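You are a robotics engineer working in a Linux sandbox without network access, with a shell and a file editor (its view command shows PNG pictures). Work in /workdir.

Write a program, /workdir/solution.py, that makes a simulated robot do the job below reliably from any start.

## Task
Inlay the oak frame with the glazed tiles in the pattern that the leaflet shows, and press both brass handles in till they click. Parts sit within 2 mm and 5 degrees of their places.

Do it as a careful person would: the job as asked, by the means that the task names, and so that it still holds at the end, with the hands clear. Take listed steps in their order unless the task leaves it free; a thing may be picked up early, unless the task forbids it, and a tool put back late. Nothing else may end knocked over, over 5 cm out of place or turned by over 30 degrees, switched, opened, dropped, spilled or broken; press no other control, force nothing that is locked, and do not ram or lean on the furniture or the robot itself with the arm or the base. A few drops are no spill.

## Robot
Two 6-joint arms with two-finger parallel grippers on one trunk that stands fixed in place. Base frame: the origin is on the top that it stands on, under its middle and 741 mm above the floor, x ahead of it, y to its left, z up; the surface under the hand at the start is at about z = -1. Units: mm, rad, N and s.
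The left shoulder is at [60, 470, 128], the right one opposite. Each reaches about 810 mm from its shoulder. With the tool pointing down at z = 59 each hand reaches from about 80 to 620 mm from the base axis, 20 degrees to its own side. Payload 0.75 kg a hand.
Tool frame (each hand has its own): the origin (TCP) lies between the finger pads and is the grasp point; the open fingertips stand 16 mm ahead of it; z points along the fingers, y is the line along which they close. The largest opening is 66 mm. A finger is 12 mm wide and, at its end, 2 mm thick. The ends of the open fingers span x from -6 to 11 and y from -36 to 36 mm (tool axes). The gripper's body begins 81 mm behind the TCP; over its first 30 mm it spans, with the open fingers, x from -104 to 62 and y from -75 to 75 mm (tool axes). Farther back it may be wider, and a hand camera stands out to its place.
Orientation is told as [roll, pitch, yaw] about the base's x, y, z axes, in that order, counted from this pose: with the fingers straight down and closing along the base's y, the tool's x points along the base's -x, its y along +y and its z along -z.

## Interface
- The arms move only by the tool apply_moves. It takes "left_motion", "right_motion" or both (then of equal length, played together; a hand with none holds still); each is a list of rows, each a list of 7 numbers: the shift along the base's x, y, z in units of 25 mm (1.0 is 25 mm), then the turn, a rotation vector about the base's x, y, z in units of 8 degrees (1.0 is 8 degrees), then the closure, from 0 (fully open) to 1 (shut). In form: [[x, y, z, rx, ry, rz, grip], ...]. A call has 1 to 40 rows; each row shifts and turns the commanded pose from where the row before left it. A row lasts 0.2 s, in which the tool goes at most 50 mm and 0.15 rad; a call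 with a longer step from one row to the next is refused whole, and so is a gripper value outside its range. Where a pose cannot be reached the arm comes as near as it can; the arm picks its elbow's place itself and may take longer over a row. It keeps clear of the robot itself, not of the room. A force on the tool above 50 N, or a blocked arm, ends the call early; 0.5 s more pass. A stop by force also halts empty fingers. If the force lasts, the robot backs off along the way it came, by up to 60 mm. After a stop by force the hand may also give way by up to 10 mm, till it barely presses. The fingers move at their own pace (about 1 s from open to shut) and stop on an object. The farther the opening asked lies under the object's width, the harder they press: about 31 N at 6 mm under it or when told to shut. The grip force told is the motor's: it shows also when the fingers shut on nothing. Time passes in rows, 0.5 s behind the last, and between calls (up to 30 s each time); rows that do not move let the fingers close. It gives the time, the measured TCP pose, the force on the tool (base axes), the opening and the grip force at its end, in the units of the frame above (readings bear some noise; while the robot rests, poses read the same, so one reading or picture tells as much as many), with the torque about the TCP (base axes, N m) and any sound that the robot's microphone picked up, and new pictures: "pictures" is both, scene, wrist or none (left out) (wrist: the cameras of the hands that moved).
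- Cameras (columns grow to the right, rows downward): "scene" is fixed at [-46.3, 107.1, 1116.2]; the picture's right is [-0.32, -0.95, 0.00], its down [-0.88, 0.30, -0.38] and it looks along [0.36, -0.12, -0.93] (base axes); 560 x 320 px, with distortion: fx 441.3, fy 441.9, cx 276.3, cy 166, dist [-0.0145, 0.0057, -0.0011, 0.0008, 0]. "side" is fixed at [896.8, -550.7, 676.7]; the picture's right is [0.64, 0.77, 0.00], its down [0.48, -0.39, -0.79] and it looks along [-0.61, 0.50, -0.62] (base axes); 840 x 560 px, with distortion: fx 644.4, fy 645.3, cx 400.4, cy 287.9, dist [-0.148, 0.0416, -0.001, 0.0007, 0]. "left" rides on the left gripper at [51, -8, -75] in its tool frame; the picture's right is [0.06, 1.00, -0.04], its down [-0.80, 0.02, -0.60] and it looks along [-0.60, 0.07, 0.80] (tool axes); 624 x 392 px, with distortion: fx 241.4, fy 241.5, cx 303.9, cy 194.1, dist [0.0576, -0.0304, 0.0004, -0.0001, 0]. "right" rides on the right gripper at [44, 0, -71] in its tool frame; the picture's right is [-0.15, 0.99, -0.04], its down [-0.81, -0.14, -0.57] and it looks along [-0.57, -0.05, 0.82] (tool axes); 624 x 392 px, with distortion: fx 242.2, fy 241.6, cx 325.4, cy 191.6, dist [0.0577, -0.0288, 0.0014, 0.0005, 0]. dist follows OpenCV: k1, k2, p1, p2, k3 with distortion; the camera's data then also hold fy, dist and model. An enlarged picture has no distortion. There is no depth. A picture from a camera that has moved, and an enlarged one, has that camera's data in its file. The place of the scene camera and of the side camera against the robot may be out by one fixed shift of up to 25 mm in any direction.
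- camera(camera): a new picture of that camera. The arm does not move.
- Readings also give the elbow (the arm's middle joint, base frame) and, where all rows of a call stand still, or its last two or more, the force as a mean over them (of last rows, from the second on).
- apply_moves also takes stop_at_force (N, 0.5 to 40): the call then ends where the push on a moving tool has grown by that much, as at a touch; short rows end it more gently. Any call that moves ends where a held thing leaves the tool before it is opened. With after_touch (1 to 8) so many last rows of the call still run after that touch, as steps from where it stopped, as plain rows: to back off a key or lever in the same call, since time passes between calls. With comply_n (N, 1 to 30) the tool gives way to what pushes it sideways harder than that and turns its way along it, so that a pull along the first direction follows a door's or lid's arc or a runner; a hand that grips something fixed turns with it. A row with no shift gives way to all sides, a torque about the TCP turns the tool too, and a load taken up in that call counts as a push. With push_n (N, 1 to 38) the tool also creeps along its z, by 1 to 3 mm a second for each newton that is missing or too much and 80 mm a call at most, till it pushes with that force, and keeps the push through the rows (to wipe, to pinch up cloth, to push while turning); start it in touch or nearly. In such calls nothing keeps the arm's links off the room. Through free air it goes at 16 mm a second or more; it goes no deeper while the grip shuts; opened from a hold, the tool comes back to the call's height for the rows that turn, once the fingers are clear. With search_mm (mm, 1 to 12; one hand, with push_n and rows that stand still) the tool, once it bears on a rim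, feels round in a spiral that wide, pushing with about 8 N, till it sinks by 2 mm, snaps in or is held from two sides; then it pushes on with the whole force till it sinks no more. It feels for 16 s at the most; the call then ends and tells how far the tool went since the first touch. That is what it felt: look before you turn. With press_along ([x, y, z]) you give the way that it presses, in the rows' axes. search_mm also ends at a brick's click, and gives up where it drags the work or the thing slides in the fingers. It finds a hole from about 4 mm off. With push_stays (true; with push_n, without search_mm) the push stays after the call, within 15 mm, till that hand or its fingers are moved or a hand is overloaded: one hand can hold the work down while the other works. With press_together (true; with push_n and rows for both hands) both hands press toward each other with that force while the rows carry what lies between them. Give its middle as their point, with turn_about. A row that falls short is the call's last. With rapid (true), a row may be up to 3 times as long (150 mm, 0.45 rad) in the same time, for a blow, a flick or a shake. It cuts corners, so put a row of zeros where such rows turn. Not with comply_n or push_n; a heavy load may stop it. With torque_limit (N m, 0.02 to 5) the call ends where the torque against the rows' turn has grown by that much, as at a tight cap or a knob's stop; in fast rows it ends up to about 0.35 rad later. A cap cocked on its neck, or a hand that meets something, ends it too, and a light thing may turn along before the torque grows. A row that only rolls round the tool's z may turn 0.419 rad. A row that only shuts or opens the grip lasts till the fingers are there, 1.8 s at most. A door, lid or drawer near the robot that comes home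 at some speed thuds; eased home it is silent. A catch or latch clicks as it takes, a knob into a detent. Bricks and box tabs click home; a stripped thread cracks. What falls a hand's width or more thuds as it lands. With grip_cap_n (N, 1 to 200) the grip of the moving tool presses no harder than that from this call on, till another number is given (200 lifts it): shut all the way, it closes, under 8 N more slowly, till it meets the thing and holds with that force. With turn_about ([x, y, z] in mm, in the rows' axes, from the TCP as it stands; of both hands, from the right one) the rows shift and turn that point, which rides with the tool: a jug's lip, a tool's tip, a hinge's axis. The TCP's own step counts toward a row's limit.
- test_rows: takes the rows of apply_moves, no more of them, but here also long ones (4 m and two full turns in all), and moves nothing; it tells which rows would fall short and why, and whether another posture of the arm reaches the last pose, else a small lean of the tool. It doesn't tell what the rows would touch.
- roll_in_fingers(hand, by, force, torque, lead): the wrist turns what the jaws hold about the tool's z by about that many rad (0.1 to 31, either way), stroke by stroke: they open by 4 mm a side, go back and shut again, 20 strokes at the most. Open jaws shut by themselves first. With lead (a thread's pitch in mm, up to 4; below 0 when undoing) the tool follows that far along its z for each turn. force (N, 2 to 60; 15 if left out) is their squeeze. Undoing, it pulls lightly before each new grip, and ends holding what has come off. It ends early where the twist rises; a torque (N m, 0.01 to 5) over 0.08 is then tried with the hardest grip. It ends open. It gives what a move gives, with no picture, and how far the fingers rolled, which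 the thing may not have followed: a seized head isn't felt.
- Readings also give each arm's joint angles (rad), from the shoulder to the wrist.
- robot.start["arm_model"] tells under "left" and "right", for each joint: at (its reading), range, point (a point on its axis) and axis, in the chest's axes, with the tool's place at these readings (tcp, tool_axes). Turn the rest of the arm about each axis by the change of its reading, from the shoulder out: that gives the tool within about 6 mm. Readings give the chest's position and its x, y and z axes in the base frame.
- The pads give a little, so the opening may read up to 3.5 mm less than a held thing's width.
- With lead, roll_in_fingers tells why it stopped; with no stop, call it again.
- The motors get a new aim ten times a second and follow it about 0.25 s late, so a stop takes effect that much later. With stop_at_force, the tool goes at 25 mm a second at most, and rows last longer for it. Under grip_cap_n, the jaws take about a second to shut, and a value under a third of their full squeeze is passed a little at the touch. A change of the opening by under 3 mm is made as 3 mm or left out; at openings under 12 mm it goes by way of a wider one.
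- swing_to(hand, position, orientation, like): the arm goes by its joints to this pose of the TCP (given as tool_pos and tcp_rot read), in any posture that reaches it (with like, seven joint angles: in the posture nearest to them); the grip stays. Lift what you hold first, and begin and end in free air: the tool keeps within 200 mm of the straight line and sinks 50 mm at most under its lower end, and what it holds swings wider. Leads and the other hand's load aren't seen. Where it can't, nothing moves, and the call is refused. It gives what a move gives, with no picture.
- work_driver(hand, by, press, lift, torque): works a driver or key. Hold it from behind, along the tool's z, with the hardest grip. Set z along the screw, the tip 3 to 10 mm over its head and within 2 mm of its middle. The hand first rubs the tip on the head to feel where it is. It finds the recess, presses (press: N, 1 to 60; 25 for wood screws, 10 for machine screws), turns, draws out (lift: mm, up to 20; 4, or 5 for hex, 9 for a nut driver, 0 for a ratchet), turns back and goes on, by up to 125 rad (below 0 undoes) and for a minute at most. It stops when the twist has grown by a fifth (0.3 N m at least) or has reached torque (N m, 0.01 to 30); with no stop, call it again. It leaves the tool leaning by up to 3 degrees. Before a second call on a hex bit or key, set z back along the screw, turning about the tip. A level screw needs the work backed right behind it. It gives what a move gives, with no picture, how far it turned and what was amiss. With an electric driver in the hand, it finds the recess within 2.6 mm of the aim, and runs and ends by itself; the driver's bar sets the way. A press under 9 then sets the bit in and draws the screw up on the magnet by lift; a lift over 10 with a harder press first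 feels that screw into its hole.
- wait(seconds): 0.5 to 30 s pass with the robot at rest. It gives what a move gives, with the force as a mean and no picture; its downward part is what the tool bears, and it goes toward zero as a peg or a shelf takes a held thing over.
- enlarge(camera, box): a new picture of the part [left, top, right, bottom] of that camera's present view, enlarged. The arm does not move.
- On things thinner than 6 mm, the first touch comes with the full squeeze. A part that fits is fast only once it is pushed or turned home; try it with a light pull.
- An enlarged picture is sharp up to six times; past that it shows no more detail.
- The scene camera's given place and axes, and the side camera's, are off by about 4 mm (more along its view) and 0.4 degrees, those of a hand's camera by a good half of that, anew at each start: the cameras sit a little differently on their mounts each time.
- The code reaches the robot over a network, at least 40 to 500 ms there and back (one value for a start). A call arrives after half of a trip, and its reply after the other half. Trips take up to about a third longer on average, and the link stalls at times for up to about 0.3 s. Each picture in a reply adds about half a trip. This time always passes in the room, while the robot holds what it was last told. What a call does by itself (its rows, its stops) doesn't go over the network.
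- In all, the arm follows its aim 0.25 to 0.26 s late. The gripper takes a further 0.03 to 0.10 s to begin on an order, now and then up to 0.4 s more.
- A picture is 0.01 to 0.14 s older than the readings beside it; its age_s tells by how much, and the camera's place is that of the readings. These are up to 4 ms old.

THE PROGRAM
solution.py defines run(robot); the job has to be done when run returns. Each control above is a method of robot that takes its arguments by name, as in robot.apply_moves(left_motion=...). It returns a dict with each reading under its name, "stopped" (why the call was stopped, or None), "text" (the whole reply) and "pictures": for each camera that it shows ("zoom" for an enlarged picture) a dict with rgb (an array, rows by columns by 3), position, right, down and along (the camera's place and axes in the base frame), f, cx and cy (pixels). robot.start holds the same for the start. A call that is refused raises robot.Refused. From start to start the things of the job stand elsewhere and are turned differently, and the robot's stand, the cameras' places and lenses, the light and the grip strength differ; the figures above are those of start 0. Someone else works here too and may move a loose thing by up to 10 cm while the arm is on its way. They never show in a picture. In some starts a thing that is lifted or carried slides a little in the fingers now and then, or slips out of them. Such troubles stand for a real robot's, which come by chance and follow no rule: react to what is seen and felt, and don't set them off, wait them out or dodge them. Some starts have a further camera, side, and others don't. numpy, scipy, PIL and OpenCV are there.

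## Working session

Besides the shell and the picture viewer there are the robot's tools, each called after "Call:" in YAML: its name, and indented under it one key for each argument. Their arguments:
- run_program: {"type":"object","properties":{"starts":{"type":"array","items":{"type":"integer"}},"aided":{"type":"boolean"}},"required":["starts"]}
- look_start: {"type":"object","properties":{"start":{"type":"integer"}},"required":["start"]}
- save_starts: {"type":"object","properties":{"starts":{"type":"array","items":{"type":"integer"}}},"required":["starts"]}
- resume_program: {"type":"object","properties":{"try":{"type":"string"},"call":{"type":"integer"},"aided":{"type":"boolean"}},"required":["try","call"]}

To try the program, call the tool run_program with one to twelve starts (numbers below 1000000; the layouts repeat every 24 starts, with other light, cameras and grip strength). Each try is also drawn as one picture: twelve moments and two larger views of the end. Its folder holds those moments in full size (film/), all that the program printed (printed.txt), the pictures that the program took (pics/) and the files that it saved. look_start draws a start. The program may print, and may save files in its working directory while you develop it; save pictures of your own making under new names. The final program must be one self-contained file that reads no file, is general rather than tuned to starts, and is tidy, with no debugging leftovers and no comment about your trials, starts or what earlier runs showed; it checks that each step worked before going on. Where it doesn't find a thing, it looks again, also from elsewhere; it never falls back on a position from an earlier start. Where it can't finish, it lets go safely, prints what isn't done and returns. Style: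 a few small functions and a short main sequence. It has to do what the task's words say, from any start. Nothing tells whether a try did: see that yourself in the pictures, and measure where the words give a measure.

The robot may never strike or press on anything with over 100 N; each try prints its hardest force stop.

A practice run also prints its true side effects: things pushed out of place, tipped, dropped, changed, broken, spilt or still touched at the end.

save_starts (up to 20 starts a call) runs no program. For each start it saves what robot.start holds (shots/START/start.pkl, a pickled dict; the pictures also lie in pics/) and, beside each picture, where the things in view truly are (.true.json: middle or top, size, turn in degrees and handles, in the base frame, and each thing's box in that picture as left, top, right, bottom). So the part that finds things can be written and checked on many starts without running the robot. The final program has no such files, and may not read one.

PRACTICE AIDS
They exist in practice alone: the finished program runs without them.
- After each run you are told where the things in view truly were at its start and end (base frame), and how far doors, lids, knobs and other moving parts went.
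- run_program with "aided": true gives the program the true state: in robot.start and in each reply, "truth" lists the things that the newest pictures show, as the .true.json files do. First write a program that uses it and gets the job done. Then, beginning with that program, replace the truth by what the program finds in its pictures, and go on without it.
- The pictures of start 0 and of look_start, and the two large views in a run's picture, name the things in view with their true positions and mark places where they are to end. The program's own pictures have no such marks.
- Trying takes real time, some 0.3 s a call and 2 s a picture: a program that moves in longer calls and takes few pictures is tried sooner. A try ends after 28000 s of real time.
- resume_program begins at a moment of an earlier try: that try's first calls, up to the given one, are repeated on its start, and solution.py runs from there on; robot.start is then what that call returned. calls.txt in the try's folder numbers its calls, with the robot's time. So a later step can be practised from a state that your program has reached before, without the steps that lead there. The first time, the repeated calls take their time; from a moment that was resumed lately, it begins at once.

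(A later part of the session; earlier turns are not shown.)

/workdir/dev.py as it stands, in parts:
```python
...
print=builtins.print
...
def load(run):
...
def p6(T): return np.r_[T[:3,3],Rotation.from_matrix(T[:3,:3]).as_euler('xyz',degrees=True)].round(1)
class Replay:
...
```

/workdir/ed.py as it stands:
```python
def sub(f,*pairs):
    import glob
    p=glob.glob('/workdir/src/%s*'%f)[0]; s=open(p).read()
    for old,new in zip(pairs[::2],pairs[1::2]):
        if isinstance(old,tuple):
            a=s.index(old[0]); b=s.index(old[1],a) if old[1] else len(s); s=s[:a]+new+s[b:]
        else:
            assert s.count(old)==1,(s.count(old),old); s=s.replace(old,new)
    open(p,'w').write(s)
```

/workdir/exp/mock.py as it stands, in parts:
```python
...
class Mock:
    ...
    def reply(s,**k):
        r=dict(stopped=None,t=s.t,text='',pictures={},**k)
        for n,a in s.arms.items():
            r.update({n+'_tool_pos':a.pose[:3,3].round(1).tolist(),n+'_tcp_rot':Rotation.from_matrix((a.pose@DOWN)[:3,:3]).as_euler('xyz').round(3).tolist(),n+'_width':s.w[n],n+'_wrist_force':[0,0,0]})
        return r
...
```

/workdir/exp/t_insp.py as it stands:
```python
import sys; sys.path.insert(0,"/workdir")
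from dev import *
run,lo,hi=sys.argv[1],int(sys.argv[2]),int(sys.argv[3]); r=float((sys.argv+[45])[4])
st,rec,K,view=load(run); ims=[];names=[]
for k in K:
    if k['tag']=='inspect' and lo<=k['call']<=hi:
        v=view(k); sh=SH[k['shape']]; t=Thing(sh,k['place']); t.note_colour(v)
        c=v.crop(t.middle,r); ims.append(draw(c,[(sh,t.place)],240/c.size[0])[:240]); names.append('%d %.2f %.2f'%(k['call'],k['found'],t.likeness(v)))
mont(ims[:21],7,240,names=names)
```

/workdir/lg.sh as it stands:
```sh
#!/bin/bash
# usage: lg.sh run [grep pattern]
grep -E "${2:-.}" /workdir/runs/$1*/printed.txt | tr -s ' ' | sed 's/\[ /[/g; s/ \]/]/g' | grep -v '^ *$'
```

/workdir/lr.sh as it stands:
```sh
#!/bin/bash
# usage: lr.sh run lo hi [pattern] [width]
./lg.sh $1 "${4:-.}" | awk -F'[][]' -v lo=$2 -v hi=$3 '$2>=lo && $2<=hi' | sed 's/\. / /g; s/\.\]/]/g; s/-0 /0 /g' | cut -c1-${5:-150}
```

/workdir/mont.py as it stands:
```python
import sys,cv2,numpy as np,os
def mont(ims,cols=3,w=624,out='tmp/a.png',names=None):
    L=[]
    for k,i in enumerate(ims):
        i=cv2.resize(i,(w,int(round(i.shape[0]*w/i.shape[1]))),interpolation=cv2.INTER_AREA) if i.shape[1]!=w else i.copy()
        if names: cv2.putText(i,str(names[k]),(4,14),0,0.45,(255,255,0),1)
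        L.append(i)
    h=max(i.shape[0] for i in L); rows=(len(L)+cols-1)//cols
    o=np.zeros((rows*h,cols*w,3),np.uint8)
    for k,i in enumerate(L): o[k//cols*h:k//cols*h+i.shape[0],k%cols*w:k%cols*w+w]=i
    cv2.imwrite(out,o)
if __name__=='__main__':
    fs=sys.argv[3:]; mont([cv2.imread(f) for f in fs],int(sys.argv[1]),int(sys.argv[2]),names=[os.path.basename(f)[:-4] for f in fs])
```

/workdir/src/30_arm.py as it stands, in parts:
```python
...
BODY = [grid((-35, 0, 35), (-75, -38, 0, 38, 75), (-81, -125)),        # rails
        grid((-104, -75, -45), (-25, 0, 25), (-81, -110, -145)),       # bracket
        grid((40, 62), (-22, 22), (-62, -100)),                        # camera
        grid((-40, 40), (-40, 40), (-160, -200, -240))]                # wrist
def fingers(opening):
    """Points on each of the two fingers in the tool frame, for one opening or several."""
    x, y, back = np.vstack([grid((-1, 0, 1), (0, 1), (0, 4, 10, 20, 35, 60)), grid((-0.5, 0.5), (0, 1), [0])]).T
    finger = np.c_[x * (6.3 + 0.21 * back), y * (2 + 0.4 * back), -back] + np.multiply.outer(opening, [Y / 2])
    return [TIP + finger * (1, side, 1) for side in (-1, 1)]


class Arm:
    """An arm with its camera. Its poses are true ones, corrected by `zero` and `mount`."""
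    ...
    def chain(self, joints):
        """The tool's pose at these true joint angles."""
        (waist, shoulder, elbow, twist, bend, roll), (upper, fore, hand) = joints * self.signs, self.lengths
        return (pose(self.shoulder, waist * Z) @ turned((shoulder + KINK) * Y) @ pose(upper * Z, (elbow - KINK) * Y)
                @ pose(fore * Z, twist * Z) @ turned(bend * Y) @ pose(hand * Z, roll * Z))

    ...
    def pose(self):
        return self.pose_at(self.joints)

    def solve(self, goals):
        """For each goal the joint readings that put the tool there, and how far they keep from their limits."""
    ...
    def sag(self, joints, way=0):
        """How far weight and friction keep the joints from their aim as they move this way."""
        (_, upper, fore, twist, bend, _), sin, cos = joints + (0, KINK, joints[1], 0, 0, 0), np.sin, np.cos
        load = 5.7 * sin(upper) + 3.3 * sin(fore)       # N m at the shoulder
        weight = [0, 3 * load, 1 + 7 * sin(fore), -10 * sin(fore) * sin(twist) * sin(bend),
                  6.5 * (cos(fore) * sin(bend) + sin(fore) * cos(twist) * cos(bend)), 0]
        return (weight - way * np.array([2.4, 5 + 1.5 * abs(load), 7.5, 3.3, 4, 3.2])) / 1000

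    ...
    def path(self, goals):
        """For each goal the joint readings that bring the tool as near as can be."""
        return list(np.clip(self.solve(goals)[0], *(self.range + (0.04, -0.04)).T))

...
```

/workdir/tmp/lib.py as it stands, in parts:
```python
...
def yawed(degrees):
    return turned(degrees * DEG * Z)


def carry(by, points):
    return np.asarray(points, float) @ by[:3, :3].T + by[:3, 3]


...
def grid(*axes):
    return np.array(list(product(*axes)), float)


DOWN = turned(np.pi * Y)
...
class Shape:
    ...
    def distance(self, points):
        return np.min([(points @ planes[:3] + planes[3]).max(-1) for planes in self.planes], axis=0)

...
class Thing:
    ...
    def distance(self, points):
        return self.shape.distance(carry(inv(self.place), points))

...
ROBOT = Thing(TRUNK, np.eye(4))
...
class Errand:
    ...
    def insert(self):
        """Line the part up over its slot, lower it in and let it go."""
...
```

```bash
cd /workdir && cat exp/e_probe.py; echo ------; cat exp/a_probe.py; cat build.py
```

```text
def run(robot):
    arms=[Arm(robot,'left'),Arm(robot,'right')]
    for a in arms: a.anchor(); a.park()
    a=arms[0]; a.opening=18; a.travel(pose((300,300,150))@DOWN,0); a.anchor(); T0=a.chain(a.aim); S=np.repeat([25,8*DEG],3)
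    import re
    def probe(T,step):
        c=1-18/66; ch=between(T0,T)
        rows=[(ch/4/S).tolist()+[c]]*4+[(np.r_[step,0,0,0]/S).tolist()+[c]]*36
        t=robot.test_rows(left_motion=rows)['text']; m=re.search(r'fall short: rows? (\d+)',t)
        return pose(step*((int(m.group(1)) if m else 41)-5))@T, 'body' in t
    for ax,yaw,leans in ((Y,-135,range(-70,71,10)),(X,-45,range(-60,61,20))):
        for lean in leans:
            T=pose((140,390,115))@yawed(yaw)@turned(lean*DEG*ax)@DOWN@pose(-TIP)
            T,ok=probe(T,-1.5*Z); T,ok2=probe(T,-.05*Z)
            print(ax,lean,ok,ok2,T[:3,3],'down in tool',-T[2,:3])
------
import sys,re; sys.path.insert(0,'/workdir')
from dev import *
st,rec,K,view=load('018_start24')
P=[k for k in K if k['tag']=='probe']
print(P[0]['text'][:900]); print({k:v for k,v in P[0]['keys'].items() if k not in ('truth',)})
kinds={}
for i,k in enumerate(P):
    t=k['text']; m=re.findall(r'row (\d+): ([^;)]*)',t)
    first=re.search(r'fall short: rows? (\d+)',t)
    n=int(first.group(1)) if first else None
    T=pose(k['step']*((n or 40)-4))@k['T']
    why=m[0][1][:60] if m else ''
    kinds.setdefault(why,len(kinds))
    g=[float(clearance([Thing(TRUNK,np.eye(4))],carry(T,p),100.).min()) for p in [np.vstack(fingers(42))]+BODY]
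    print(i,n,p6(T@DOWN).round().astype(int),kinds[why],np.round(g).astype(int))
print(kinds)
import sys,glob,re
mode=sys.argv[1]
parts=[open(f).read().strip('\n') for f in sorted(glob.glob('/workdir/src/*.py'))]
s='\n\n\n'.join(parts)+'\n'
if mode=='final':
    s=''.join(l for l in s.splitlines(True) if '#DEV' not in l)
else:
    for f in sys.argv[2:]: s+='\n\n'+open(f).read()
    s+='\n\n'+open('/workdir/exp/recorder.py').read()
open('/workdir/tmp/lib.py' if mode=='lib' else '/workdir/solution.py','w').write(s)
```

```bash
cd /workdir && cat > exp/t_self.py <<'E'
import sys; sys.path.insert(0,'/workdir')
from dev import *
for run,call,name,p in [('023_start117',595,0,[197.5,392.2,32.7,0.4]),('023_start139',994,1,[76.6,-289.7,14.7,-18.8])]:
    st,rec,K,view=load(run); R=Replay(run); arms=[Arm(R,'left'),Arm(R,'right')]
    for a in arms: a.zero,a.mount=K[0]['arms'][a.name]
    a=arms[name]; print(a.zero, a.shoulder)
    for i in range(call-3,call+1):
        r=rec[i]
        if isinstance(r[2],dict) and 'left_tool_pos' in r[2]:
            print(i,r[0],r[2][a.name+'_tool_pos'],r[2][a.name+'_tcp_rot'],r[2][a.name+'_width'],'out of reach' in r[2]['text']); w=r[2][a.name+'_width']
    tool=pose(p[:3])@yawed(p[3])@DOWN
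    j=a.solve(tool)[0][0]; C=a.chain(j-a.sag(j)); print(p6(C@DOWN))
    kn=[grid((-10, 24), side * (w / 2 + np.array([9, 48])), (-42, -72)) for side in (-1, 1)]
    for n,pc in [('f',fingers(w)),('kn',kn)]+[('b%d'%i,[b]) for i,b in enumerate(BODY)]:
        print(n, [ROBOT.distance(carry(C,q)).min().round(1) for q in pc])
E
OMP_NUM_THREADS=1 python3 exp/t_self.py
```

```text
[ 0.01  0.01 -0.01 -0.03 -0.03  0.02] [ 60. 470. 128.]
593 apply_moves [189.3, 392.7, 45.7] [-0.008, 0.035, 0.01] 41.9 False
594 apply_moves [189.2, 392.2, 44.4] [-0.007, 0.035, 0.007] 41.9 True
595 swing_to [189.1, 392.0, 44.4] [-0.007, 0.035, 0.009] 41.9 False
[193.  391.8  34.7  -0.7   1.3   0.8]
f [np.float64(9.1), np.float64(8.1)]
kn [np.float64(7.4), np.float64(5.9)]
b0 [np.float64(20.2)]
b1 [np.float64(76.5)]
b2 [np.float64(16.1)]
b3 [np.float64(30.8)]
[-0.01  0.   -0.    0.    0.02 -0.08] [  60. -470.  128.]
992 apply_moves [73.8, -286.4, 27.1] [0.014, 0.005, -0.4] 41.9 False
993 apply_moves [73.9, -286.6, 18.7] [0.014, 0.005, -0.403] 41.9 True
994 swing_to [73.9, -286.6, 18.7] [0.014, 0.005, -0.403] 41.9 False
[  75.2 -283.9   16.3    1.5    0.5  -22.6]
f [np.float64(32.6), np.float64(95.3)]
kn [np.float64(13.7), np.float64(104.9)]
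b0 [np.float64(15.0)]
b1 [np.float64(17.9)]
b2 [np.float64(75.4)]
b3 [np.float64(59.3)]
```

```bash
cd /workdir && ./lr.sh 023_start117 719 900 'NEXT|plan|out of reach|TROUBLE|gripped' 200; echo; ./lr.sh 023_start139 1114 1300 'NEXT|plan|out of reach|TROUBLE|gripped' 200; echo;  ./lr.sh 023_start143 953 1100 'NEXT|plan|out of reach|TROUBLE|gripped|inspect|slide' 200; python3 - <<'E'
import sys; sys.path.insert(0,'/workdir')
from dev import *
st,rec,K,view=load('023_start117')
for i in list(range(590,596))+list(range(624,629)):
    r=rec[i]
    if isinstance(r[2],dict) and 'left_tool_pos' in r[2]:
        print(i,r[0],r[2]['left_tool_pos'],r[2]['left_wrist_force'], (np.sum(r[1]['left_motion'],0)[:3]*25).round(1) if 'left_motion' in r[1] else '')
E
```

```text
[719] ["left hand out of reach, approached as far as the arm can: row 2 (row 2: the arm would meet the robot's body; short by 3.0 mm and 0.0 rad)"]
[719] Trying again: the left arm was stopped: out of reach
[719] TROUBLE the left arm was stopped: out of reach ['pick', 'move', 'follow', 'send']
[794] NEXT white large triangle [213.5 -354.3 10.4 0 0 -99.9] [0.03 0.08]
[797] plan 1 right cost 7.3 pick [214.5 -347.6 32.1 0 8 80.7] [0 0 0] put [339.7 -201.6 31.9 0 8 -0]
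[800] plan 1 right cost 6.2 pick [214.2 -348.7 32.1 0 8 80.1] [0 0 0] put [259.2 -191.1 31.9 0 8 90]
[805] gripped [0.21 0.39 -0.31] 31.6 32.4 [-1.4 -0.3 5]
[812] NEXT white large triangle [492.8 -354.3 5.4 -25.8 5 -78.3] [0.24 1.13]
[815] NEXT white large triangle [205.7 393.9 22.5 6.8 4.4 -1] [0.02 0.12]
[820] plan 0 left cost 5.3 pick [198.9 392.6 32 0 8 0.3] [0 0 0] put [236 55.9 41 0 8 -90]
[823] plan 0 left cost 4.5 pick [200.3 392 32.1 0 8 0.1] [0 0 0] put [236 55.9 41 0 8 -90]
[828] gripped [0.63 0.22 -0.35] 31.6 32.4 [0.9 0.4 3.3]
[857] NEXT yellow large triangle [259.2 -196.6 9.8 0 0 -90] [0.27 1.32]
[862] plan 0 right cost 2.7 pick [258.4 -192.7 32.6 0 0 89.7] [0 0 0] put [290.8 -72.6 41.7 0 0 -180]
[870] gripped [-0.4 -0.47 -0.48] 31.6 32.4 [-1.1 -0.6 -0.4]
[897] NEXT yellow large triangle [492.1 -356 5.8 -27.2 5.7 -78.2] [0.23 0.84]

[1114] ["right hand out of reach, approached as far as the arm can: row 5 (row 5: the arm would meet the robot's body; short by 3.0 mm and 0.0 rad)"]
[1114] Trying again: the right arm was stopped: out of reach
[1114] TROUBLE the right arm was stopped: out of reach ['pick', 'move', 'follow', 'send']
[1189] NEXT white large triangle [385.8 -395.7 4.5 0 0 -1.2] [0 0.29]
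[1192] NEXT white large triangle [348.3 -284.8 4.4 0 0 -37.4] [0.06 0.73]
[1195] NEXT white large triangle [75.1 -280.6 3.4 -0.1 0.1 -18.9] [0 -0]
[1198] plan 0 right cost 5.2 pick [69.7 -288 14.8 0 0 160.8] [0 0 0] put [368.4 -27.1 35.7 0 0 -93.3]
[1201] plan 0 right cost 4.5 pick [70.8 -287.6 14.7 0 0 161.1] [0 0 0] put [368.4 -27.1 35.7 0 0 -93.3]
[1212] gripped [-0.25 0.58 -2.85] 31.3 32.4 [-0.1 1.2 2]
[1239] NEXT yellow large triangle [387.7 -394.7 4 0 0 -1.4] [0.24 1.94]
[1244] plan 0 right cost 2.2 pick [392.1 -395 26.7 0 0 -1.5] [0 0 0] put [310.6 -78.5 35.7 0 0 -3.3]
[1249] gripped [0.24 0.35 -0.12] 31.5 32.4 [-1.3 -1.2 1.2]
[1273] NEXT yellow large triangle [349.7 -284.7 4 0 0 -37.2] [0.27 1.58]
[1278] plan 1 right cost 5.9 pick [353.1 -286 26.7 0 0 -37.2] [0 0 0] put [118.8 5.9 14.6 0 0 45]
[1289] gripped [0.42 -0.33 -0.48] 31.7 32.4 [-2.3 0.3 -0.3]
[1297] NEXT yellow large triangle [116.5 3.5 -8.2 0 0 45] [0.27 1.6]
[1300] plan 0 left cost 3.2 pick [114.7 0.7 14.7 0 0 -134.9] [0 0 0] put [321.8 113.1 35.7 0 0 -3.3]

[953] ["left hand out of reach, approached as far as the arm can: row 20 (row 20: the arm would meet the robot's body; short by 7.0 mm and 0.0 rad)"]
[953] Trying again: the left arm was stopped: out of reach
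[953] TROUBLE the left arm was stopped: out of reach ['look_over', 'look_from', 'reach', 'go', 'follow', 'send']
[1028] NEXT red small triangle [219.2 460.1 3.7 -94.9 -40.5 41.5] [0.88 -0.04]
[1033] inspect l 0.9 [218.9 462 1.6 -90 -45 37.9] [-4.8 10 7.2 -98.5 -80.2 125.1] [0.56 0.19]
[1033] plan 2 left cost 15.5 pick [217.4 469.2 19.5 0 8 37.9] [0 0 0] put [279.1 220.3 27.8 47.3 5.4 -84.1]
[1036] inspect l 0.97 [219.3 463.3 1.6 -90 -45 37.9] [-0.1 -0.1 1.1 1.7 -1.4 -0] [0.91 0]
[1036] plan 2 left cost 15.0 pick [217.9 470.4 19.5 0 8 37.9] [0 0 0] put [279.1 220.3 27.8 47.3 5.4 -84.1]
[1044] gripped [0.11 0.1 0.71] 12.2 13.0 [-2.6 -0.3 2.2]
[1055] NEXT red small triangle [287.8 223.5 10.8 -33.4 -28.8 -126.2] [0 0]
[1058] inspect l 0.98 [283.1 223.4 5.1 0 0 -133.3] [-0.4 -0.3 0 -3 3.2 -0] [0.66 -0.06]
[1058] plan 0 left cost 2.9 pick [280.9 221 27.9 0 0 -133.3] [0 0 0] put [391.9 101.4 36.9 0 0 -48.2]
[1061] inspect l 0.98 [284.2 222.2 5.2 0 0 -132.3] [0.2 -0.8 0.4 -7.2 -1.7 0] [0.68 -0.04]
[1061] plan 0 left cost 2.5 pick [282 219.8 28 0 0 -132.3] [0 0 0] put [391.9 101.4 36.9 0 0 -48.2]
[1067] gripped [-0.05 -0.31 -0.25] 20.4 21.4 [1.6 -1.8 1]
591 apply_moves [189.8, 392.9, 49.4] [0.9, 0.8, 2.1] [  1.3   5.9 -47.1]
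593 apply_moves [189.3, 392.7, 45.7] [0.9, 0.2, 2.5] [ 0.  -0.4 -3.4]
594 apply_moves [189.2, 392.2, 44.4] [1.5, 0.0, 3.4] [ -0.3   0.3 -12.6]
595 swing_to [189.1, 392.0, 44.4] [1.4, -1.0, -0.5] 
624 apply_moves [189.4, 394.1, 49.9] [0.5, -0.4, 2.4] [ -0.2   0.4 -28. ]
626 apply_moves [189.8, 392.7, 45.3] [0.3, 0.8, 2.8] [ 0.1 -1.1 -3.3]
627 apply_moves [190.0, 392.7, 43.4] [-0.8, -1.0, 2.5] [ -0.    0.8 -12.6]
628 swing_to [189.6, 392.5, 43.1] [-0.7, 0.2, 0.4] 
```

```bash
cd /workdir && python3 - <<'E'
from ed import sub
sub('30', '''        self.zero = np.zeros(6)         # true joint angles less their readings
''','''        self.zero = np.zeros(6)         # true joint angles less their readings
        self.barred = []                # postures from which the robot would go no farther
''',
'''        return joints, np.c_[joints - self.range[:, 0], self.range[:, 1] - joints, joints[:, 4] - 0.2].min(1)''',
'''        margins = [joints - self.range[:, 0], self.range[:, 1] - joints, joints[:, 4] - 0.2]
        return joints, np.column_stack(margins + [abs(joints - posture).max(1) + 0.05 for posture in self.barred]).min(1)''',
'''                print([l[:200] for l in reply''','''                self.barred += [self.joints] * (not reply["stopped"])
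                print([l[:200] for l in reply''')
E
./lr.sh 023_start118 930 1889 'NEXT|plan|TROUBLE|gripped|inspect|lowered|SEAT|missing' 170
```

```text
[938] missing []
[938] NEXT brass handle [445.1 -218.4 17.1 95 0 171.1] [0.16 0.79]
[941] inspect r 0.94 [444.7 -219.1 17 95 0 170.9] [0.4 0.1 -1.8 0.5 -1.2 -0] [0.27 1.13]
[941] plan 1 right cost 41.8 pick [412.2 -200.6 25.3 0 -3 80.9] [0 0 -1.75] put [338.7 -248.1 25.2 0 -3 -0]
[944] inspect r 0.93 [445 -219.3 17 95 0 171.2] [0.3 0.2 -1.2 0.8 0.3 0] [0.29 1.2]
[951] gripped [-0.17 0.46 -0.93] 8.1 8.7 [0.3 0.6 4]
[959] NEXT brass handle [325.6 -283.1 16.9 95 0 90] [0.29 1.23]
[962] TROUBLE a handle is not where it was seen ['look_over', 'look_from', 'inspect']
[984] missing []
[984] NEXT brass handle [448.1 -98.1 19.6 98.8 -1.1 -166.2] [0.25 1.07]
[987] inspect r 0.9 [448 -100.9 17 95 0 -169] [0.4 0.2 -1.8 0.1 -1.4 -0] [0.27 1.17]
[987] plan 1 right cost 39.1 pick [445.9 -72.8 23.5 1 0 11] [0 0 -3.5] put [255.6 -274.3 23.4 1 0 45]
[990] inspect r 0.9 [447.9 -100.9 17 95 0 -168.8] [0.5 -0.1 -0.4 -3.2 -1.2 0] [0.27 1.21]
[996] gripped [0.32 0.51 -1.23] 7.7 8.7 [-7.2 -7 1]
[1004] NEXT brass handle [273.1 -296.4 16.9 95 0 -135] [0.3 1.21]
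[1007] inspect r 0.82 [272.3 -296.3 17 95 0 -134.4] [0.6 0.3 -2.3 0.9 -1.3 0] [0.27 1.18]
[1007] plan 0 right cost 29.5 pick [234.7 -308.5 21.3 0 37 135.6] [0 0 -5.6] put [264.8 -203.8 46 0 -58 91.4]
[1010] inspect r 0.93 [272.4 -295.5 17 95 0 -134.5] [0.2 0 -0.3 -0.4 -0.3 -0] [0.26 1.21]
[1015] gripped [0.5 0.04 -0.66] 7.7 8.7 [0.4 0.8 2.8]
[1058] lowered [1.29 1.21] [-0.2 -0.9 1.5 -0.4 0.2 -0.5] [1.8 0.4 1.9]
[1064] SEAT brass handle at [-133 0] 0.7 1.28 [-0.3 0.3 1.3 0.1 0 -0.4] F0.94 [0.4 -0.9 0.1]|F0.97 [1.8 0.6 -0.6]
[1080] SEAT brass handle at [-133 0] 0.37 0.18 [-0.3 -0.1 0.1 0.1 0 0.2] F0.97 [0.7 -0.1 -0.2]|F0.99 [-0.2 0.8 -1]
[1080] NEXT brass handle [325.4 -278.5 22 83.9 9.7 89.7] [0.23 0.82]
[1085] inspect r 0.85 [326.7 -283 17 95 0 89.7] [0.1 0.3 -1 0.1 0.6 0] [0.26 1.14]
[1085] plan 1 right cost 40.5 pick [354.7 -286.4 23.6 1 0 -90.3] [0 0 -3.5] put [113.9 80.7 11.4 1 0 45]
[1088] inspect r 0.8 [327.2 -282.2 17 95 0 90.1] [-0.4 -0.7 -1.2 -1.1 2.5 0] [0.29 1.22]
[1088] plan 1 right cost 39.8 pick [355.2 -285.4 23.5 1 0 -89.9] [0 0 -3.5] put [113.9 80.7 11.4 1 0 45]
[1095] gripped [0.56 -0.09 -0.95] 7.7 8.7 [-5.3 -1.4 13.7]
[1106] NEXT brass handle [131.4 58.6 4.9 95 0 -135] [0.28 1.22]
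[1109] inspect r 0.77 [131.1 58.1 5.1 95 0 -135.9] [0.2 0.1 -0.4 -0.7 -0.3 0] [0.29 1.21]
[1109] plan 0 left cost 30.8 pick [143.5 95.6 9.4 0 37 134.1] [0 0 -5.6] put [258.2 73.9 46 0 -58 -88.6]
[1114] TROUBLE a handle is not where it was seen ['approach', 'inspect']
[1138] missing []
[1138] NEXT brass handle [124.9 66.2 7.5 36.7 -3.3 -133.9] [0.28 1.1]
[1141] TROUBLE a handle is not where it was seen ['look_over', 'look_from', 'inspect']
[1163] missing []
[1163] NEXT brass handle [131.4 59.2 6 83.4 2.5 -135.8] [0.29 1.17]
[1166] TROUBLE a handle is not where it was seen ['look_over', 'look_from', 'inspect']
[1188] missing []
[1188] NEXT brass handle [122.1 69.5 8.6 26.6 -4.2 -136] [0.28 1.04]
[1191] inspect l 0.72 [131.2 56.9 2.9 103.8 -15.9 -136.4] [0 0 0 0 0 0] [0.34 1.31]
[1191] plan 1 left cost 41.1 pick [103.7 39.6 18.6 -15.9 2.1 -47.1] [0 0 0] put [218.9 172 24.2 0 11 -135]
[1194] inspect l 0.83 [130.9 55 5 95 0 -136.3] [-0.2 0.3 1 -1.3 0.4 -0] [0.32 1.26]
[1194] plan 0 left cost 31.2 pick [143.5 92.4 9.3 0 37 133.7] [0 0 -5.6] put [258.2 73.9 46 0 -58 -88.6]
[1197] inspect l 0.79 [129.4 54 5 95 0 -136.2] [-0.1 0.7 1.2 -0.4 0.6 0] [0.33 1.24]
[1209] gripped [0.04 0.02 -0.22] 7.7 8.7 [0 1.3 2.1]
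[1239] lowered [4.72 2.85] [-0.5 -2 4.1 1.1 -1.7 -3.3] [1.8 -3.3 2.5]
[1296] lowered [5.32 8.91] [1.1 -3.2 8.9 -4.5 -3.1 -2.1] [-3.3 5.7 12.4]
[1345] TROUBLE the handle could not be lined up ['insert', 'align']
[1376] missing ['handle']
[1383] missing ['handle']
[1392] missing ['handle']
[1401] missing ['handle']
[1410] missing ['handle']
[1419] missing ['handle']
[1428] missing ['handle']
[1428] NEXT brass handle [134.6 61.8 6.8 82.8 -3.2 -135.2] [0.28 1.15]
[1433] inspect l 0.76 [133.6 57.5 5 95 0 -135.9] [-0.2 0.3 1.1 -1.2 -0.6 0] [0.35 1.32]
[1433] plan 0 left cost 34.9 pick [146 95 9.3 0 37 134.1] [0 0 -5.6] put [258.2 73.9 46 0 -58 -88.6]
[1436] inspect l 0.79 [132.6 56.2 5 95 0 -135.9] [-0.1 0.9 1.6 -0.2 0.2 -0] [0.34 1.26]
[1436] plan 0 left cost 34.3 pick [145 93.7 9.3 0 37 134.1] [0 0 -5.6] put [258.2 73.9 46 0 -58 -88.6]
[1441] gripped [-0.12 0.46 -0.63] 7.7 8.7 [-0.4 3.5 2.2]
[1477] lowered [3.24 3.58] [-0.6 -1.7 4.4 0 -2.4 -1.6] [-1.4 1.2 1.4]
[1497] lowered [3.14 7.6] [-0.6 -1 7.1 -1.1 -4.2 -1.1] [-0.1 -1.4 1.3]
[1531] lowered [3.56 7.76] [-0.6 -1.4 7 0.1 -4.5 -0.5] [0.3 0.2 2.1]
[1550] lowered [3.45 1.62] [-0.4 -1.9 3.5 0.4 -0.9 -2.1] [-1.2 2.4 1]
[1576] lowered [4.07 1.67] [0.3 -0.3 2.8 4.7 -1.4 -2.3] [-0.3 -1.1 3]
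[1576] TROUBLE the handle did not go in ['insert']
[1607] missing ['handle']
[1614] missing ['handle']
[1623] missing ['handle']
[1632] missing ['handle']
[1641] missing ['handle']
[1650] missing ['handle']
[1659] missing ['handle']
[1659] NEXT brass handle [134 62.6 6.3 95 0 -133.9] [0.27 1.19]
[1664] inspect l 0.76 [133.5 58 5 95 0 -135.4] [0 0.4 1 0 -0.2 -0] [0.33 1.22]
[1664] plan 0 left cost 31.7 pick [145.6 95.6 9.4 0 37 134.6] [0 0 -5.6] put [258.2 73.9 46 0 -58 -88.6]
[1667] inspect l 0.76 [132.4 56.9 5 95 0 -135] [-0.2 1.1 2.1 -0.1 -0.5 0] [0.34 1.25]
[1667] plan 0 left cost 31.1 pick [144.3 94.5 9.3 0 37 135] [0 0 -5.6] put [258.2 73.9 46 0 -58 -88.6]
[1673] gripped [0.15 0.13 0.33] 7.7 8.7 [0 -2.3 0.3]
[1701] lowered [3.28 1.43] [-0.7 -2.2 3.5 0.5 -0.5 -1.2] [0.8 -1.4 1.9]
[1738] lowered [3.6 3.21] [-0.8 -2.2 5 0.3 -1 -1.6] [0.3 -2.3 -2.2]
[1766] lowered [3.83 2.55] [-0.5 -1.1 3.7 0.9 -1.8 -3.3] [1 -1.7 2.5]
[1802] lowered [3.66 1.43] [-0.4 -0.9 2.8 1.9 -1.5 -2.7] [0.4 -1.4 2]
[1848] lowered [0.54 1.27] [-0.1 -0.3 1.6 -0.4 0.5 -0.2] [-0.3 -1.2 1.5]
[1854] SEAT brass handle at [133 0] 0.49 1.84 [0 0 1.5 -0.3 -0.4 -0.5] F0.66 [-3.1 0.5 0.3]|F0.94 [-2.9 -1.3 -1.6]
[1870] SEAT brass handle at [133 0] 0.42 0.29 [0 0.2 0.2 -0.2 -0.1 0.3] F0.95 [-1.6 1.5 -0.2]|F0.96 [-2.1 0.6 -0]
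```

```bash
cd /workdir && cat sh.py; OMP_NUM_THREADS=1 python3 exp/t_insp.py 023_start118 1106 1197 2>&1 | tail -15; ./lr.sh 023_start118 1209 1260 'measure|lowered|again' 230
```

```text
import sys; sys.path.insert(0,"/workdir")
from dev import *
a=sys.argv; r=float(a[2]); ims=[];names=[]
for q in a[3:]:
    lo,hi=(q.split('-')*2)[:2]; i,n=shots(a[1],int(lo),int(hi),r,380); ims+=i; names+=n
mont(ims,min(4,len(ims)),380,names=names)
[1211] again [-0.8 -0.5 -0.8 -0.3 0.4 0.1]
[1220] measure [2.1 2.3 17.7 -0.1 0.3 -1.8] held [0 0.2 -1 1.6 -0.2 0.9] F0.87 [-1.9 -0.9 0.5]|F0.94 [0.2 0.1 -0.2]
[1225] measure [1.2 0.4 16 -0.3 0.2 0.1] held [0 0.2 -1 1.6 -0.6 0.7] F0.86 [-2.2 -1 0.5]|F0.93 [0.2 0.1 -0.2]
[1234] measure [-0.6 0.1 11.5 0 0.1 -0.1] held [0 0.1 -1 1.5 -0.2 0.9] F0.84 [-2.1 -0.9 0.3]|F0.98 [0.2 0.1 -0.2]
[1239] measure [-0.5 -2 4.1 1.1 -1.7 -3.3] held [-1.3 1.9 -2.1 3.3 1.1 4] F0.66 [-0.5 1.4 1]|F0.99 [0.2 0 -0.2]
[1239] lowered [4.72 2.85] [-0.5 -2 4.1 1.1 -1.7 -3.3] [1.8 -3.3 2.5]
[1253] measure [0.4 -0.6 10.4 -0.2 0.2 -2.3] held [-0.3 -0.6 1.2 2.5 -0.1 0.9] F0.88 [-1.3 1 1.6]|F0.99 [0 0.2 -0.2]
```

View /workdir/tmp/a.png

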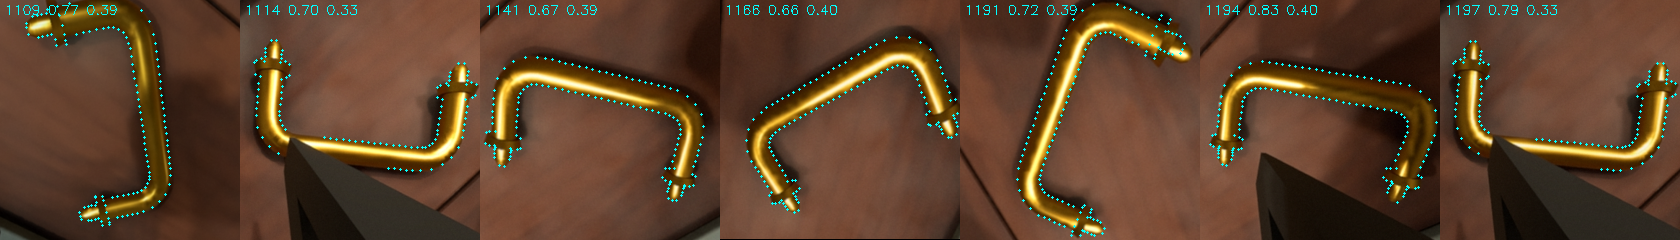

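```bash
cd /workdir && OMP_NUM_THREADS=1 python3 sh.py 023_start118 55 1234 1239 1477 1701 1802 1848; ./lr.sh 023_start118 1440 1850 'measure|lowered|again' 230 | grep -B2 lowered
```

```text
[1472] measure [0.1 0.7 11.2 -0.1 0.1 0.1] held [-0.2 0.3 -0.1 0.6 -0.5 0.5] F0.87 [-1.9 -0.5 0.4]|F0.92 [-0.5 -1.8 -2]
[1477] measure [-0.6 -1.7 4.4 0 -2.4 -1.6] held [-2.4 1.7 -0.1 0.4 -0.5 3.1] F0.59 [-1.2 0.5 0.6]|F0.99 [-0.5 -1.9 -2]
[1477] lowered [3.24 3.58] [-0.6 -1.7 4.4 0 -2.4 -1.6] [-1.4 1.2 1.4]
--
[1490] measure [0.2 -0.1 10.4 -0.2 0.1 0.1] held [0.8 -0.8 0.6 0.4 -0.3 -1.2] F0.83 [-2 -0.4 0.5]|F0.92 [-0.6 -1.7 -2]
[1497] measure [-0.6 -1 7.1 -1.1 -4.2 -1.1] held [-0.8 0.4 -1.7 -1.3 -1.1 1.9] F0.64 [-1.2 0.5 0.6]|F0.99 [-0.5 -1.9 -2]
[1497] lowered [3.14 7.6] [-0.6 -1 7.1 -1.1 -4.2 -1.1] [-0.1 -1.4 1.3]
--
[1524] measure [-0.5 -0.2 11 0.3 0.1 -0.3] held [-0.4 0.7 0.3 0.9 0.7 0.4] F0.74 [-1.7 -0.2 0.3]|F0.90 [-0.6 -1.8 -2]
[1531] measure [-0.6 -1.4 7 0.1 -4.5 -0.5] held [-2.1 1.6 -2.1 -1.3 0.9 3.4] F0.72 [-0.8 0.9 0.6]|F0.99 [-0.5 -1.9 -2.1]
[1531] lowered [3.56 7.76] [-0.6 -1.4 7 0.1 -4.5 -0.5] [0.3 0.2 2.1]
--
[1544] measure [0 0.1 10.8 -0.3 0.2 0.3] held [0.1 -0.1 0.3 0.1 0.1 -0.3] F0.79 [-2.2 -0.6 0.4]|F0.91 [-0.6 -1.8 -2.1]
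[1550] measure [-0.4 -1.9 3.5 0.4 -0.9 -2.1] held [-1 1.1 0.1 1.4 0.8 1.6] F0.73 [-1 0.8 0.8]|F0.99 [-0.5 -2 -2.1]
[1550] lowered [3.45 1.62] [-0.4 -1.9 3.5 0.4 -0.9 -2.1] [-1.2 2.4 1]
--
[1571] measure [-0.4 0 11.3 -0.1 0 0.1] held [-0.1 -0.4 2.5 3.4 -0.3 -0.2] F0.85 [-2.1 -0.5 0.2]|F0.92 [-0.6 -1.7 -2.1]
[1576] measure [0.3 -0.3 2.8 4.7 -1.4 -2.3] held [-1.2 0.9 1 4.5 4.7 2.1] F0.56 [-1.3 0.6 0.6]|F0.99 [-0.6 -1.8 -2.1]
[1576] lowered [4.07 1.67] [0.3 -0.3 2.8 4.7 -1.4 -2.3] [-0.3 -1.1 3]
--
[1696] measure [0 0 10.9 -0.3 -0.4 -0.7] held [-0.5 0.6 0 0.4 -0.5 1] F0.79 [-2.3 -0.2 0.3]|F0.90 [-1.7 -1.6 -1.6]
[1701] measure [-0.7 -2.2 3.5 0.5 -0.5 -1.2] held [-2.6 1.6 0.1 1 0.2 2] F0.48 [-0.9 1.4 0.9]|F0.92 [-1.8 -1.7 -1.6]
[1701] lowered [3.28 1.43] [-0.7 -2.2 3.5 0.5 -0.5 -1.2] [0.8 -1.4 1.9]
--
[1732] measure [-0.2 -0.1 11 -0.4 -0.1 0.1] held [0 0.1 -0.1 0 0.1 0.1] F0.82 [-2.4 0 0.5]|F0.90 [-2.1 -1.5 -1.5]
[1738] measure [-0.8 -2.2 5 0.3 -1 -1.6] held [-1.2 1 -0.3 0.6 0.4 1.8] F0.92 [-1.5 1.6 1.1]|F0.93 [-2.1 -1.5 -1.6]
[1738] lowered [3.6 3.21] [-0.8 -2.2 5 0.3 -1 -1.6] [0.3 -2.3 -2.2]
--
[1761] measure [0.6 0.1 11.4 0.1 -0.1 0.2] held [-0.4 -0.5 0.7 0.6 -0.5 0.4] F0.71 [-3.4 0.3 0.4]|F0.91 [-2.6 -1.2 -1.5]
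[1766] measure [-0.5 -1.1 3.7 0.9 -1.8 -3.3] held [-1.9 1.3 -0.3 2.1 0.1 4] F0.75 [-2 2 1.1]|F0.94 [-2.6 -1.3 -1.6]
[1766] lowered [3.83 2.55] [-0.5 -1.1 3.7 0.9 -1.8 -3.3] [1 -1.7 2.5]
--
[1797] measure [0.2 0 11.5 -0.2 -0.2 -0.2] held [1 -1.7 1.6 -0.3 -1.1 -2.6] F0.62 [-3.3 0.4 0.9]|F0.90 [-2.8 -1.1 -1.6]
[1802] measure [-0.4 -0.9 2.8 1.9 -1.5 -2.7] held [-0.4 -0.3 0.7 0.7 0.5 0.4] F0.70 [-2.4 2.2 1.4]|F0.95 [-2.8 -1.2 -1.6]
[1802] lowered [3.66 1.43] [-0.4 -0.9 2.8 1.9 -1.5 -2.7] [0.4 -1.4 2]
--
[1843] measure [0.1 -0.3 11.6 0.5 0 0.2] held [0.3 -0.3 -0.2 0 0.1 0] F0.76 [-4 0.5 1]|F0.91 [-2.9 -1 -1.6]
[1848] measure [-0.1 -0.3 1.6 -0.4 0.5 -0.2] held [-0.3 0.2 0.2 0.1 -0.3 0.1] F0.55 [-3.3 0.5 0.6]|F0.94 [-2.9 -1.2 -1.6]
[1848] lowered [0.54 1.27] [-0.1 -0.3 1.6 -0.4 0.5 -0.2] [-0.3 -1.2 1.5]
```

View /workdir/tmp/a.png

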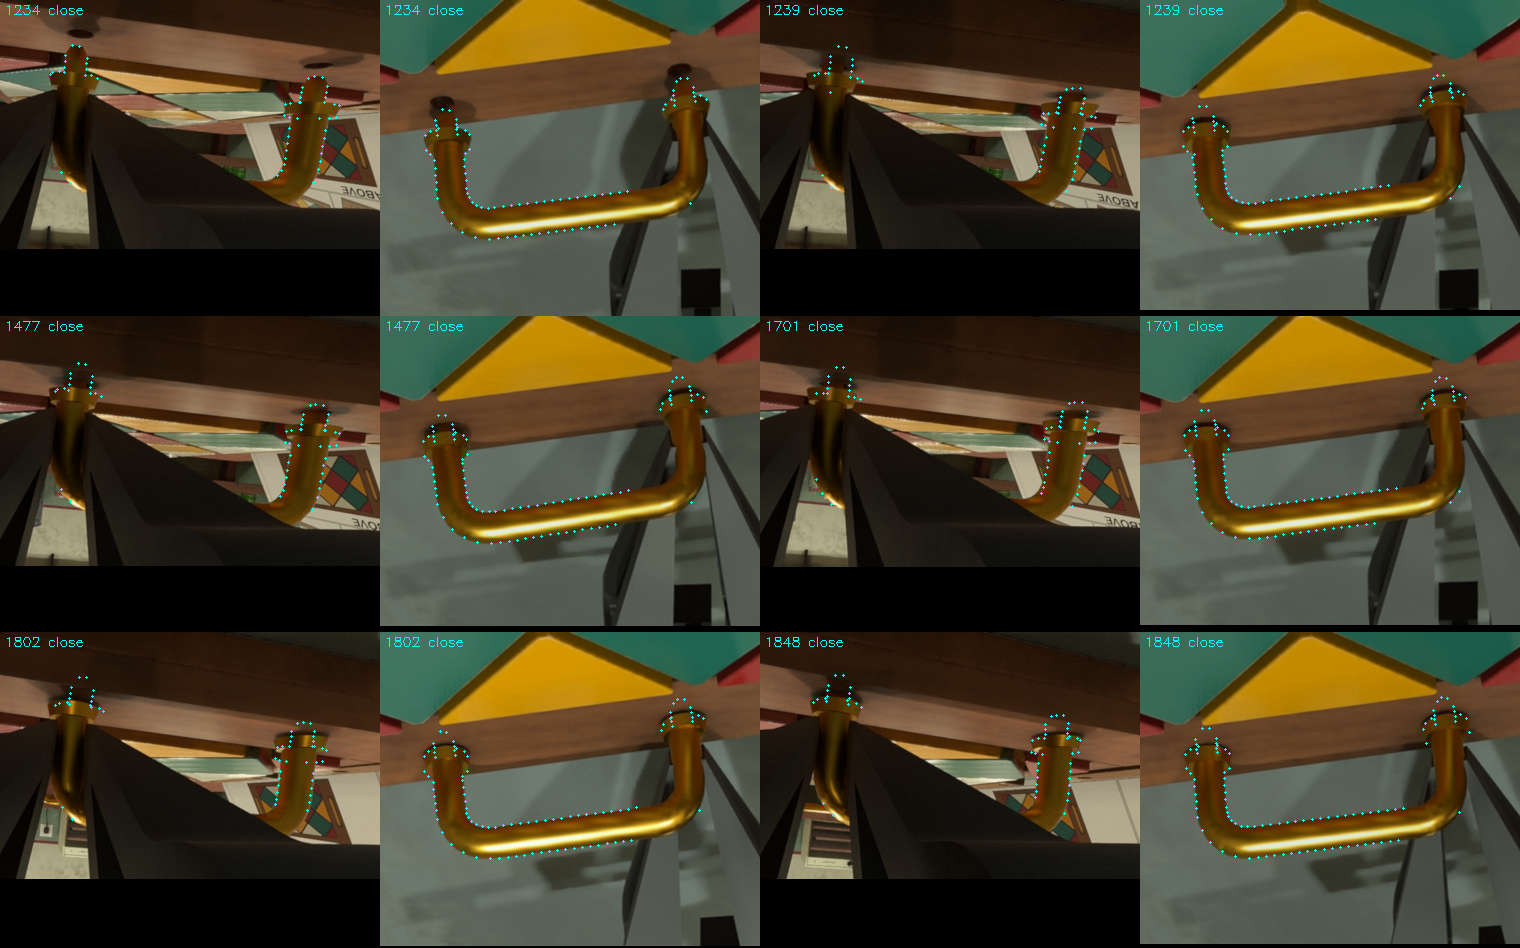

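```bash
cd /workdir && for r in runs/023_* runs/022_*; do echo $r; awk '/NEXT brass/{f=1} f' $r/printed.txt | grep -E 'measure|lowered' | grep -B2 lowered | grep -v '^--' | sed -E 's/ +/ /g; s/\[ /[/g; s/ \]/]/g; s/\. / /g' | awk '/lowered/{print "   " a " || " b " || " $3,$4; next} {a=b; match($0,/F[0-9.]+ \[[^]]*\]/); b=substr($0,RSTART,RLENGTH)}' | head -6; done
```

```text
runs/023_start114
   F0.73 [-0.6 0.4 -0.2] || F0.64 [-0.2 0.4 0.5] || [0.72 0.42]
   F0.86 [0.1 0.3 0.1] || F0.89 [0 0.5 0.1] || [0.82 1.12]
runs/023_start117
   F0.71 [-0.5 -0.5 1.7] || F0.78 [-0.6 0.3 0.6] || [0.73 0.23]
   F0.96 [-0.7 0.6 -0.2] || F0.88 [-0.6 0.1 0.1] || [0.49 0.95]
runs/023_start118
   F0.85 [0.2 -0.3 -0.] || F0.58 [-0.2 -0 -0.] || [1.29 1.21]
   F0.84 [-2.1 -0.9 0.3] || F0.66 [-0.5 1.4 1.] || [4.72 2.85]
   F0.88 [-1.3 0.9 1.5] || F0.84 [-0.4 3.2 1.9] || [5.32 8.91]
   F0.87 [-1.9 -0.5 0.4] || F0.59 [-1.2 0.5 0.6] || [3.24 3.58]
   F0.83 [-2 -0.4 0.5] || F0.64 [-1.2 0.5 0.6] || [3.14 7.6]
   F0.74 [-1.7 -0.2 0.3] || F0.72 [-0.8 0.9 0.6] || [3.56 7.76]
runs/023_start123
   F0.62 [0.3 -0.5 -0.2] || F0.82 [0.5 0.4 0.3] || [0.96 1.07]
   F0.92 [0 0.4 0.4] || F0.90 [0.1 0.1 0.4] || [0.91 0.43]
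runs/023_start126
   F0.80 [-0.6 -0.1 -0.4] || F0.66 [-0.1 0.4 -0.1] || [0.71 1.21]
   F0.92 [-1.1 0.1 0.2] || F0.75 [-0.4 -1 0.1] || [1.38 0.8]
runs/023_start132
   F0.80 [-0.5 -0.3 -0.1] || F0.45 [-0.3 0.3 0.2] || [1.12 1.7]
   F0.82 [-0.6 -0.4 -0.1] || F0.79 [-0.5 -0.2 -0.] || [1.26 0.61]
runs/023_start134
   F0.97 [-0.1 -0 0.1] || F0.96 [0.1 -0.2 0.1] || [0.96 1.06]
   F0.94 [-1.2 -0.2 -0.4] || F0.82 [-0.4 -0.4 -0.4] || [0.6 1.4]
runs/023_start139
   F0.90 [-1.2 -0.7 -1.5] || F0.74 [-0.9 -0.1 -1.2] || [2.44 5.34]
   F0.89 [-1.2 -0.4 -1.3] || F0.71 [-0.8 -0 -1.3] || [1.72 1.44]
   F0.89 [0.2 0.3 0.5] || F0.73 [0.9 -0.5 1.3] || [1.33 0.39]
runs/023_start140
runs/023_start143
   F0.86 [-1 0.4 -0.3] || F0.77 [-1 -0.2 -0.1] || [0.43 0.76]
   F0.91 [0.4 -0.5 1.1] || F0.76 [0.8 0.3 1.3] || [0.97 0.44]
runs/022_start101
   F0.98 [-0.3 -0.8 -0.5] || F0.86 [-0 -0.6 -0.1] || [0.62 0.74]
   F0.88 [0.2 0.4 0.3] || F0.82 [0.3 0 0.7] || [1.14 1.33]
runs/022_start102
   F0.81 [-0.2 -0.2 -0.2] || F0.58 [1 0.6 0.2] || [1.51 2.13]
   F0.80 [-0.4 -0.4 -0.5] || F0.56 [1.5 1 0.4] || [1.5 2.13]
   F0.81 [-0.3 -0.4 -0.5] || F0.59 [1.7 1.1 0.5] || [1.91 0.77]
   F0.91 [-0.8 0.3 0.] || F0.74 [0.4 -0.9 0.1] || [1.81 0.84]
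runs/022_start103
   F0.83 [0 -0.2 0.9] || F0.65 [0.2 0.4 0.4] || [1.03 0.64]
   F0.92 [0.7 0 0.5] || F0.75 [0.6 -0.2 0.4] || [0.75 0.95]
runs/022_start107
   F0.89 [-0.5 -0.3 -0.1] || F0.81 [-0.4 -0.1 0.2] || [0.93 0.85]
   F0.94 [-0.6 0.4 0.2] || F0.82 [0.2 -0.5 0.9] || [1.64 0.29]
runs/022_start108
   F0.89 [-0 0.2 -0.2] || F0.62 [0.9 1 0.1] || [1.49 0.83]
   F0.93 [0.2 -0.6 0.6] || F0.89 [0.3 -0.8 0.6] || [0.79 0.61]
runs/022_start110
   F0.80 [0.2 -0.4 0.2] || F0.80 [0.3 -0.2 0.3] || [0.59 1.6]
   F0.95 [-1 0.5 -0.7] || F0.80 [-0.7 -0 -0.6] || [1 2.2]
   F0.87 [-1.4 0.3 -0.5] || F0.77 [-0.8 -0.1 -0.5] || [0.49 1.76]
runs/022_start111
   F0.81 [-0.2 0 0.3] || F0.80 [0.2 -0.6 0.3] || [1.15 1.55]
   F0.54 [0.2 -0.3 0.8] || F0.39 [0.3 -0.3 0.3] || [0.75 0.74]
runs/022_start112
   F0.96 [-1.5 -0.2 -0.3] || F0.99 [-1 0.2 -0.3] || [1.48 0.91]
   F0.75 [0.1 -0.2 0.4] || F0.76 [-0.1 -0.1 0.4] || [0.53 1.34]
runs/022_start113
   F0.92 [-0.1 -0.1 0.2] || F0.84 [0.4 -0.3 0.3] || [1.25 1.39]
   F0.95 [-0.8 -0 -0.2] || F0.80 [-0.6 -0.2 -0.5] || [2.88 0.77]
runs/022_start116
   F0.54 [-0.9 -0.2 0.5] || F0.51 [0.1 0.4 0.6] || [1.34 0.63]
   F0.89 [0.5 -0.2 -0.5] || F0.71 [0.3 -0.2 -0.2] || [1.06 1.76]
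```

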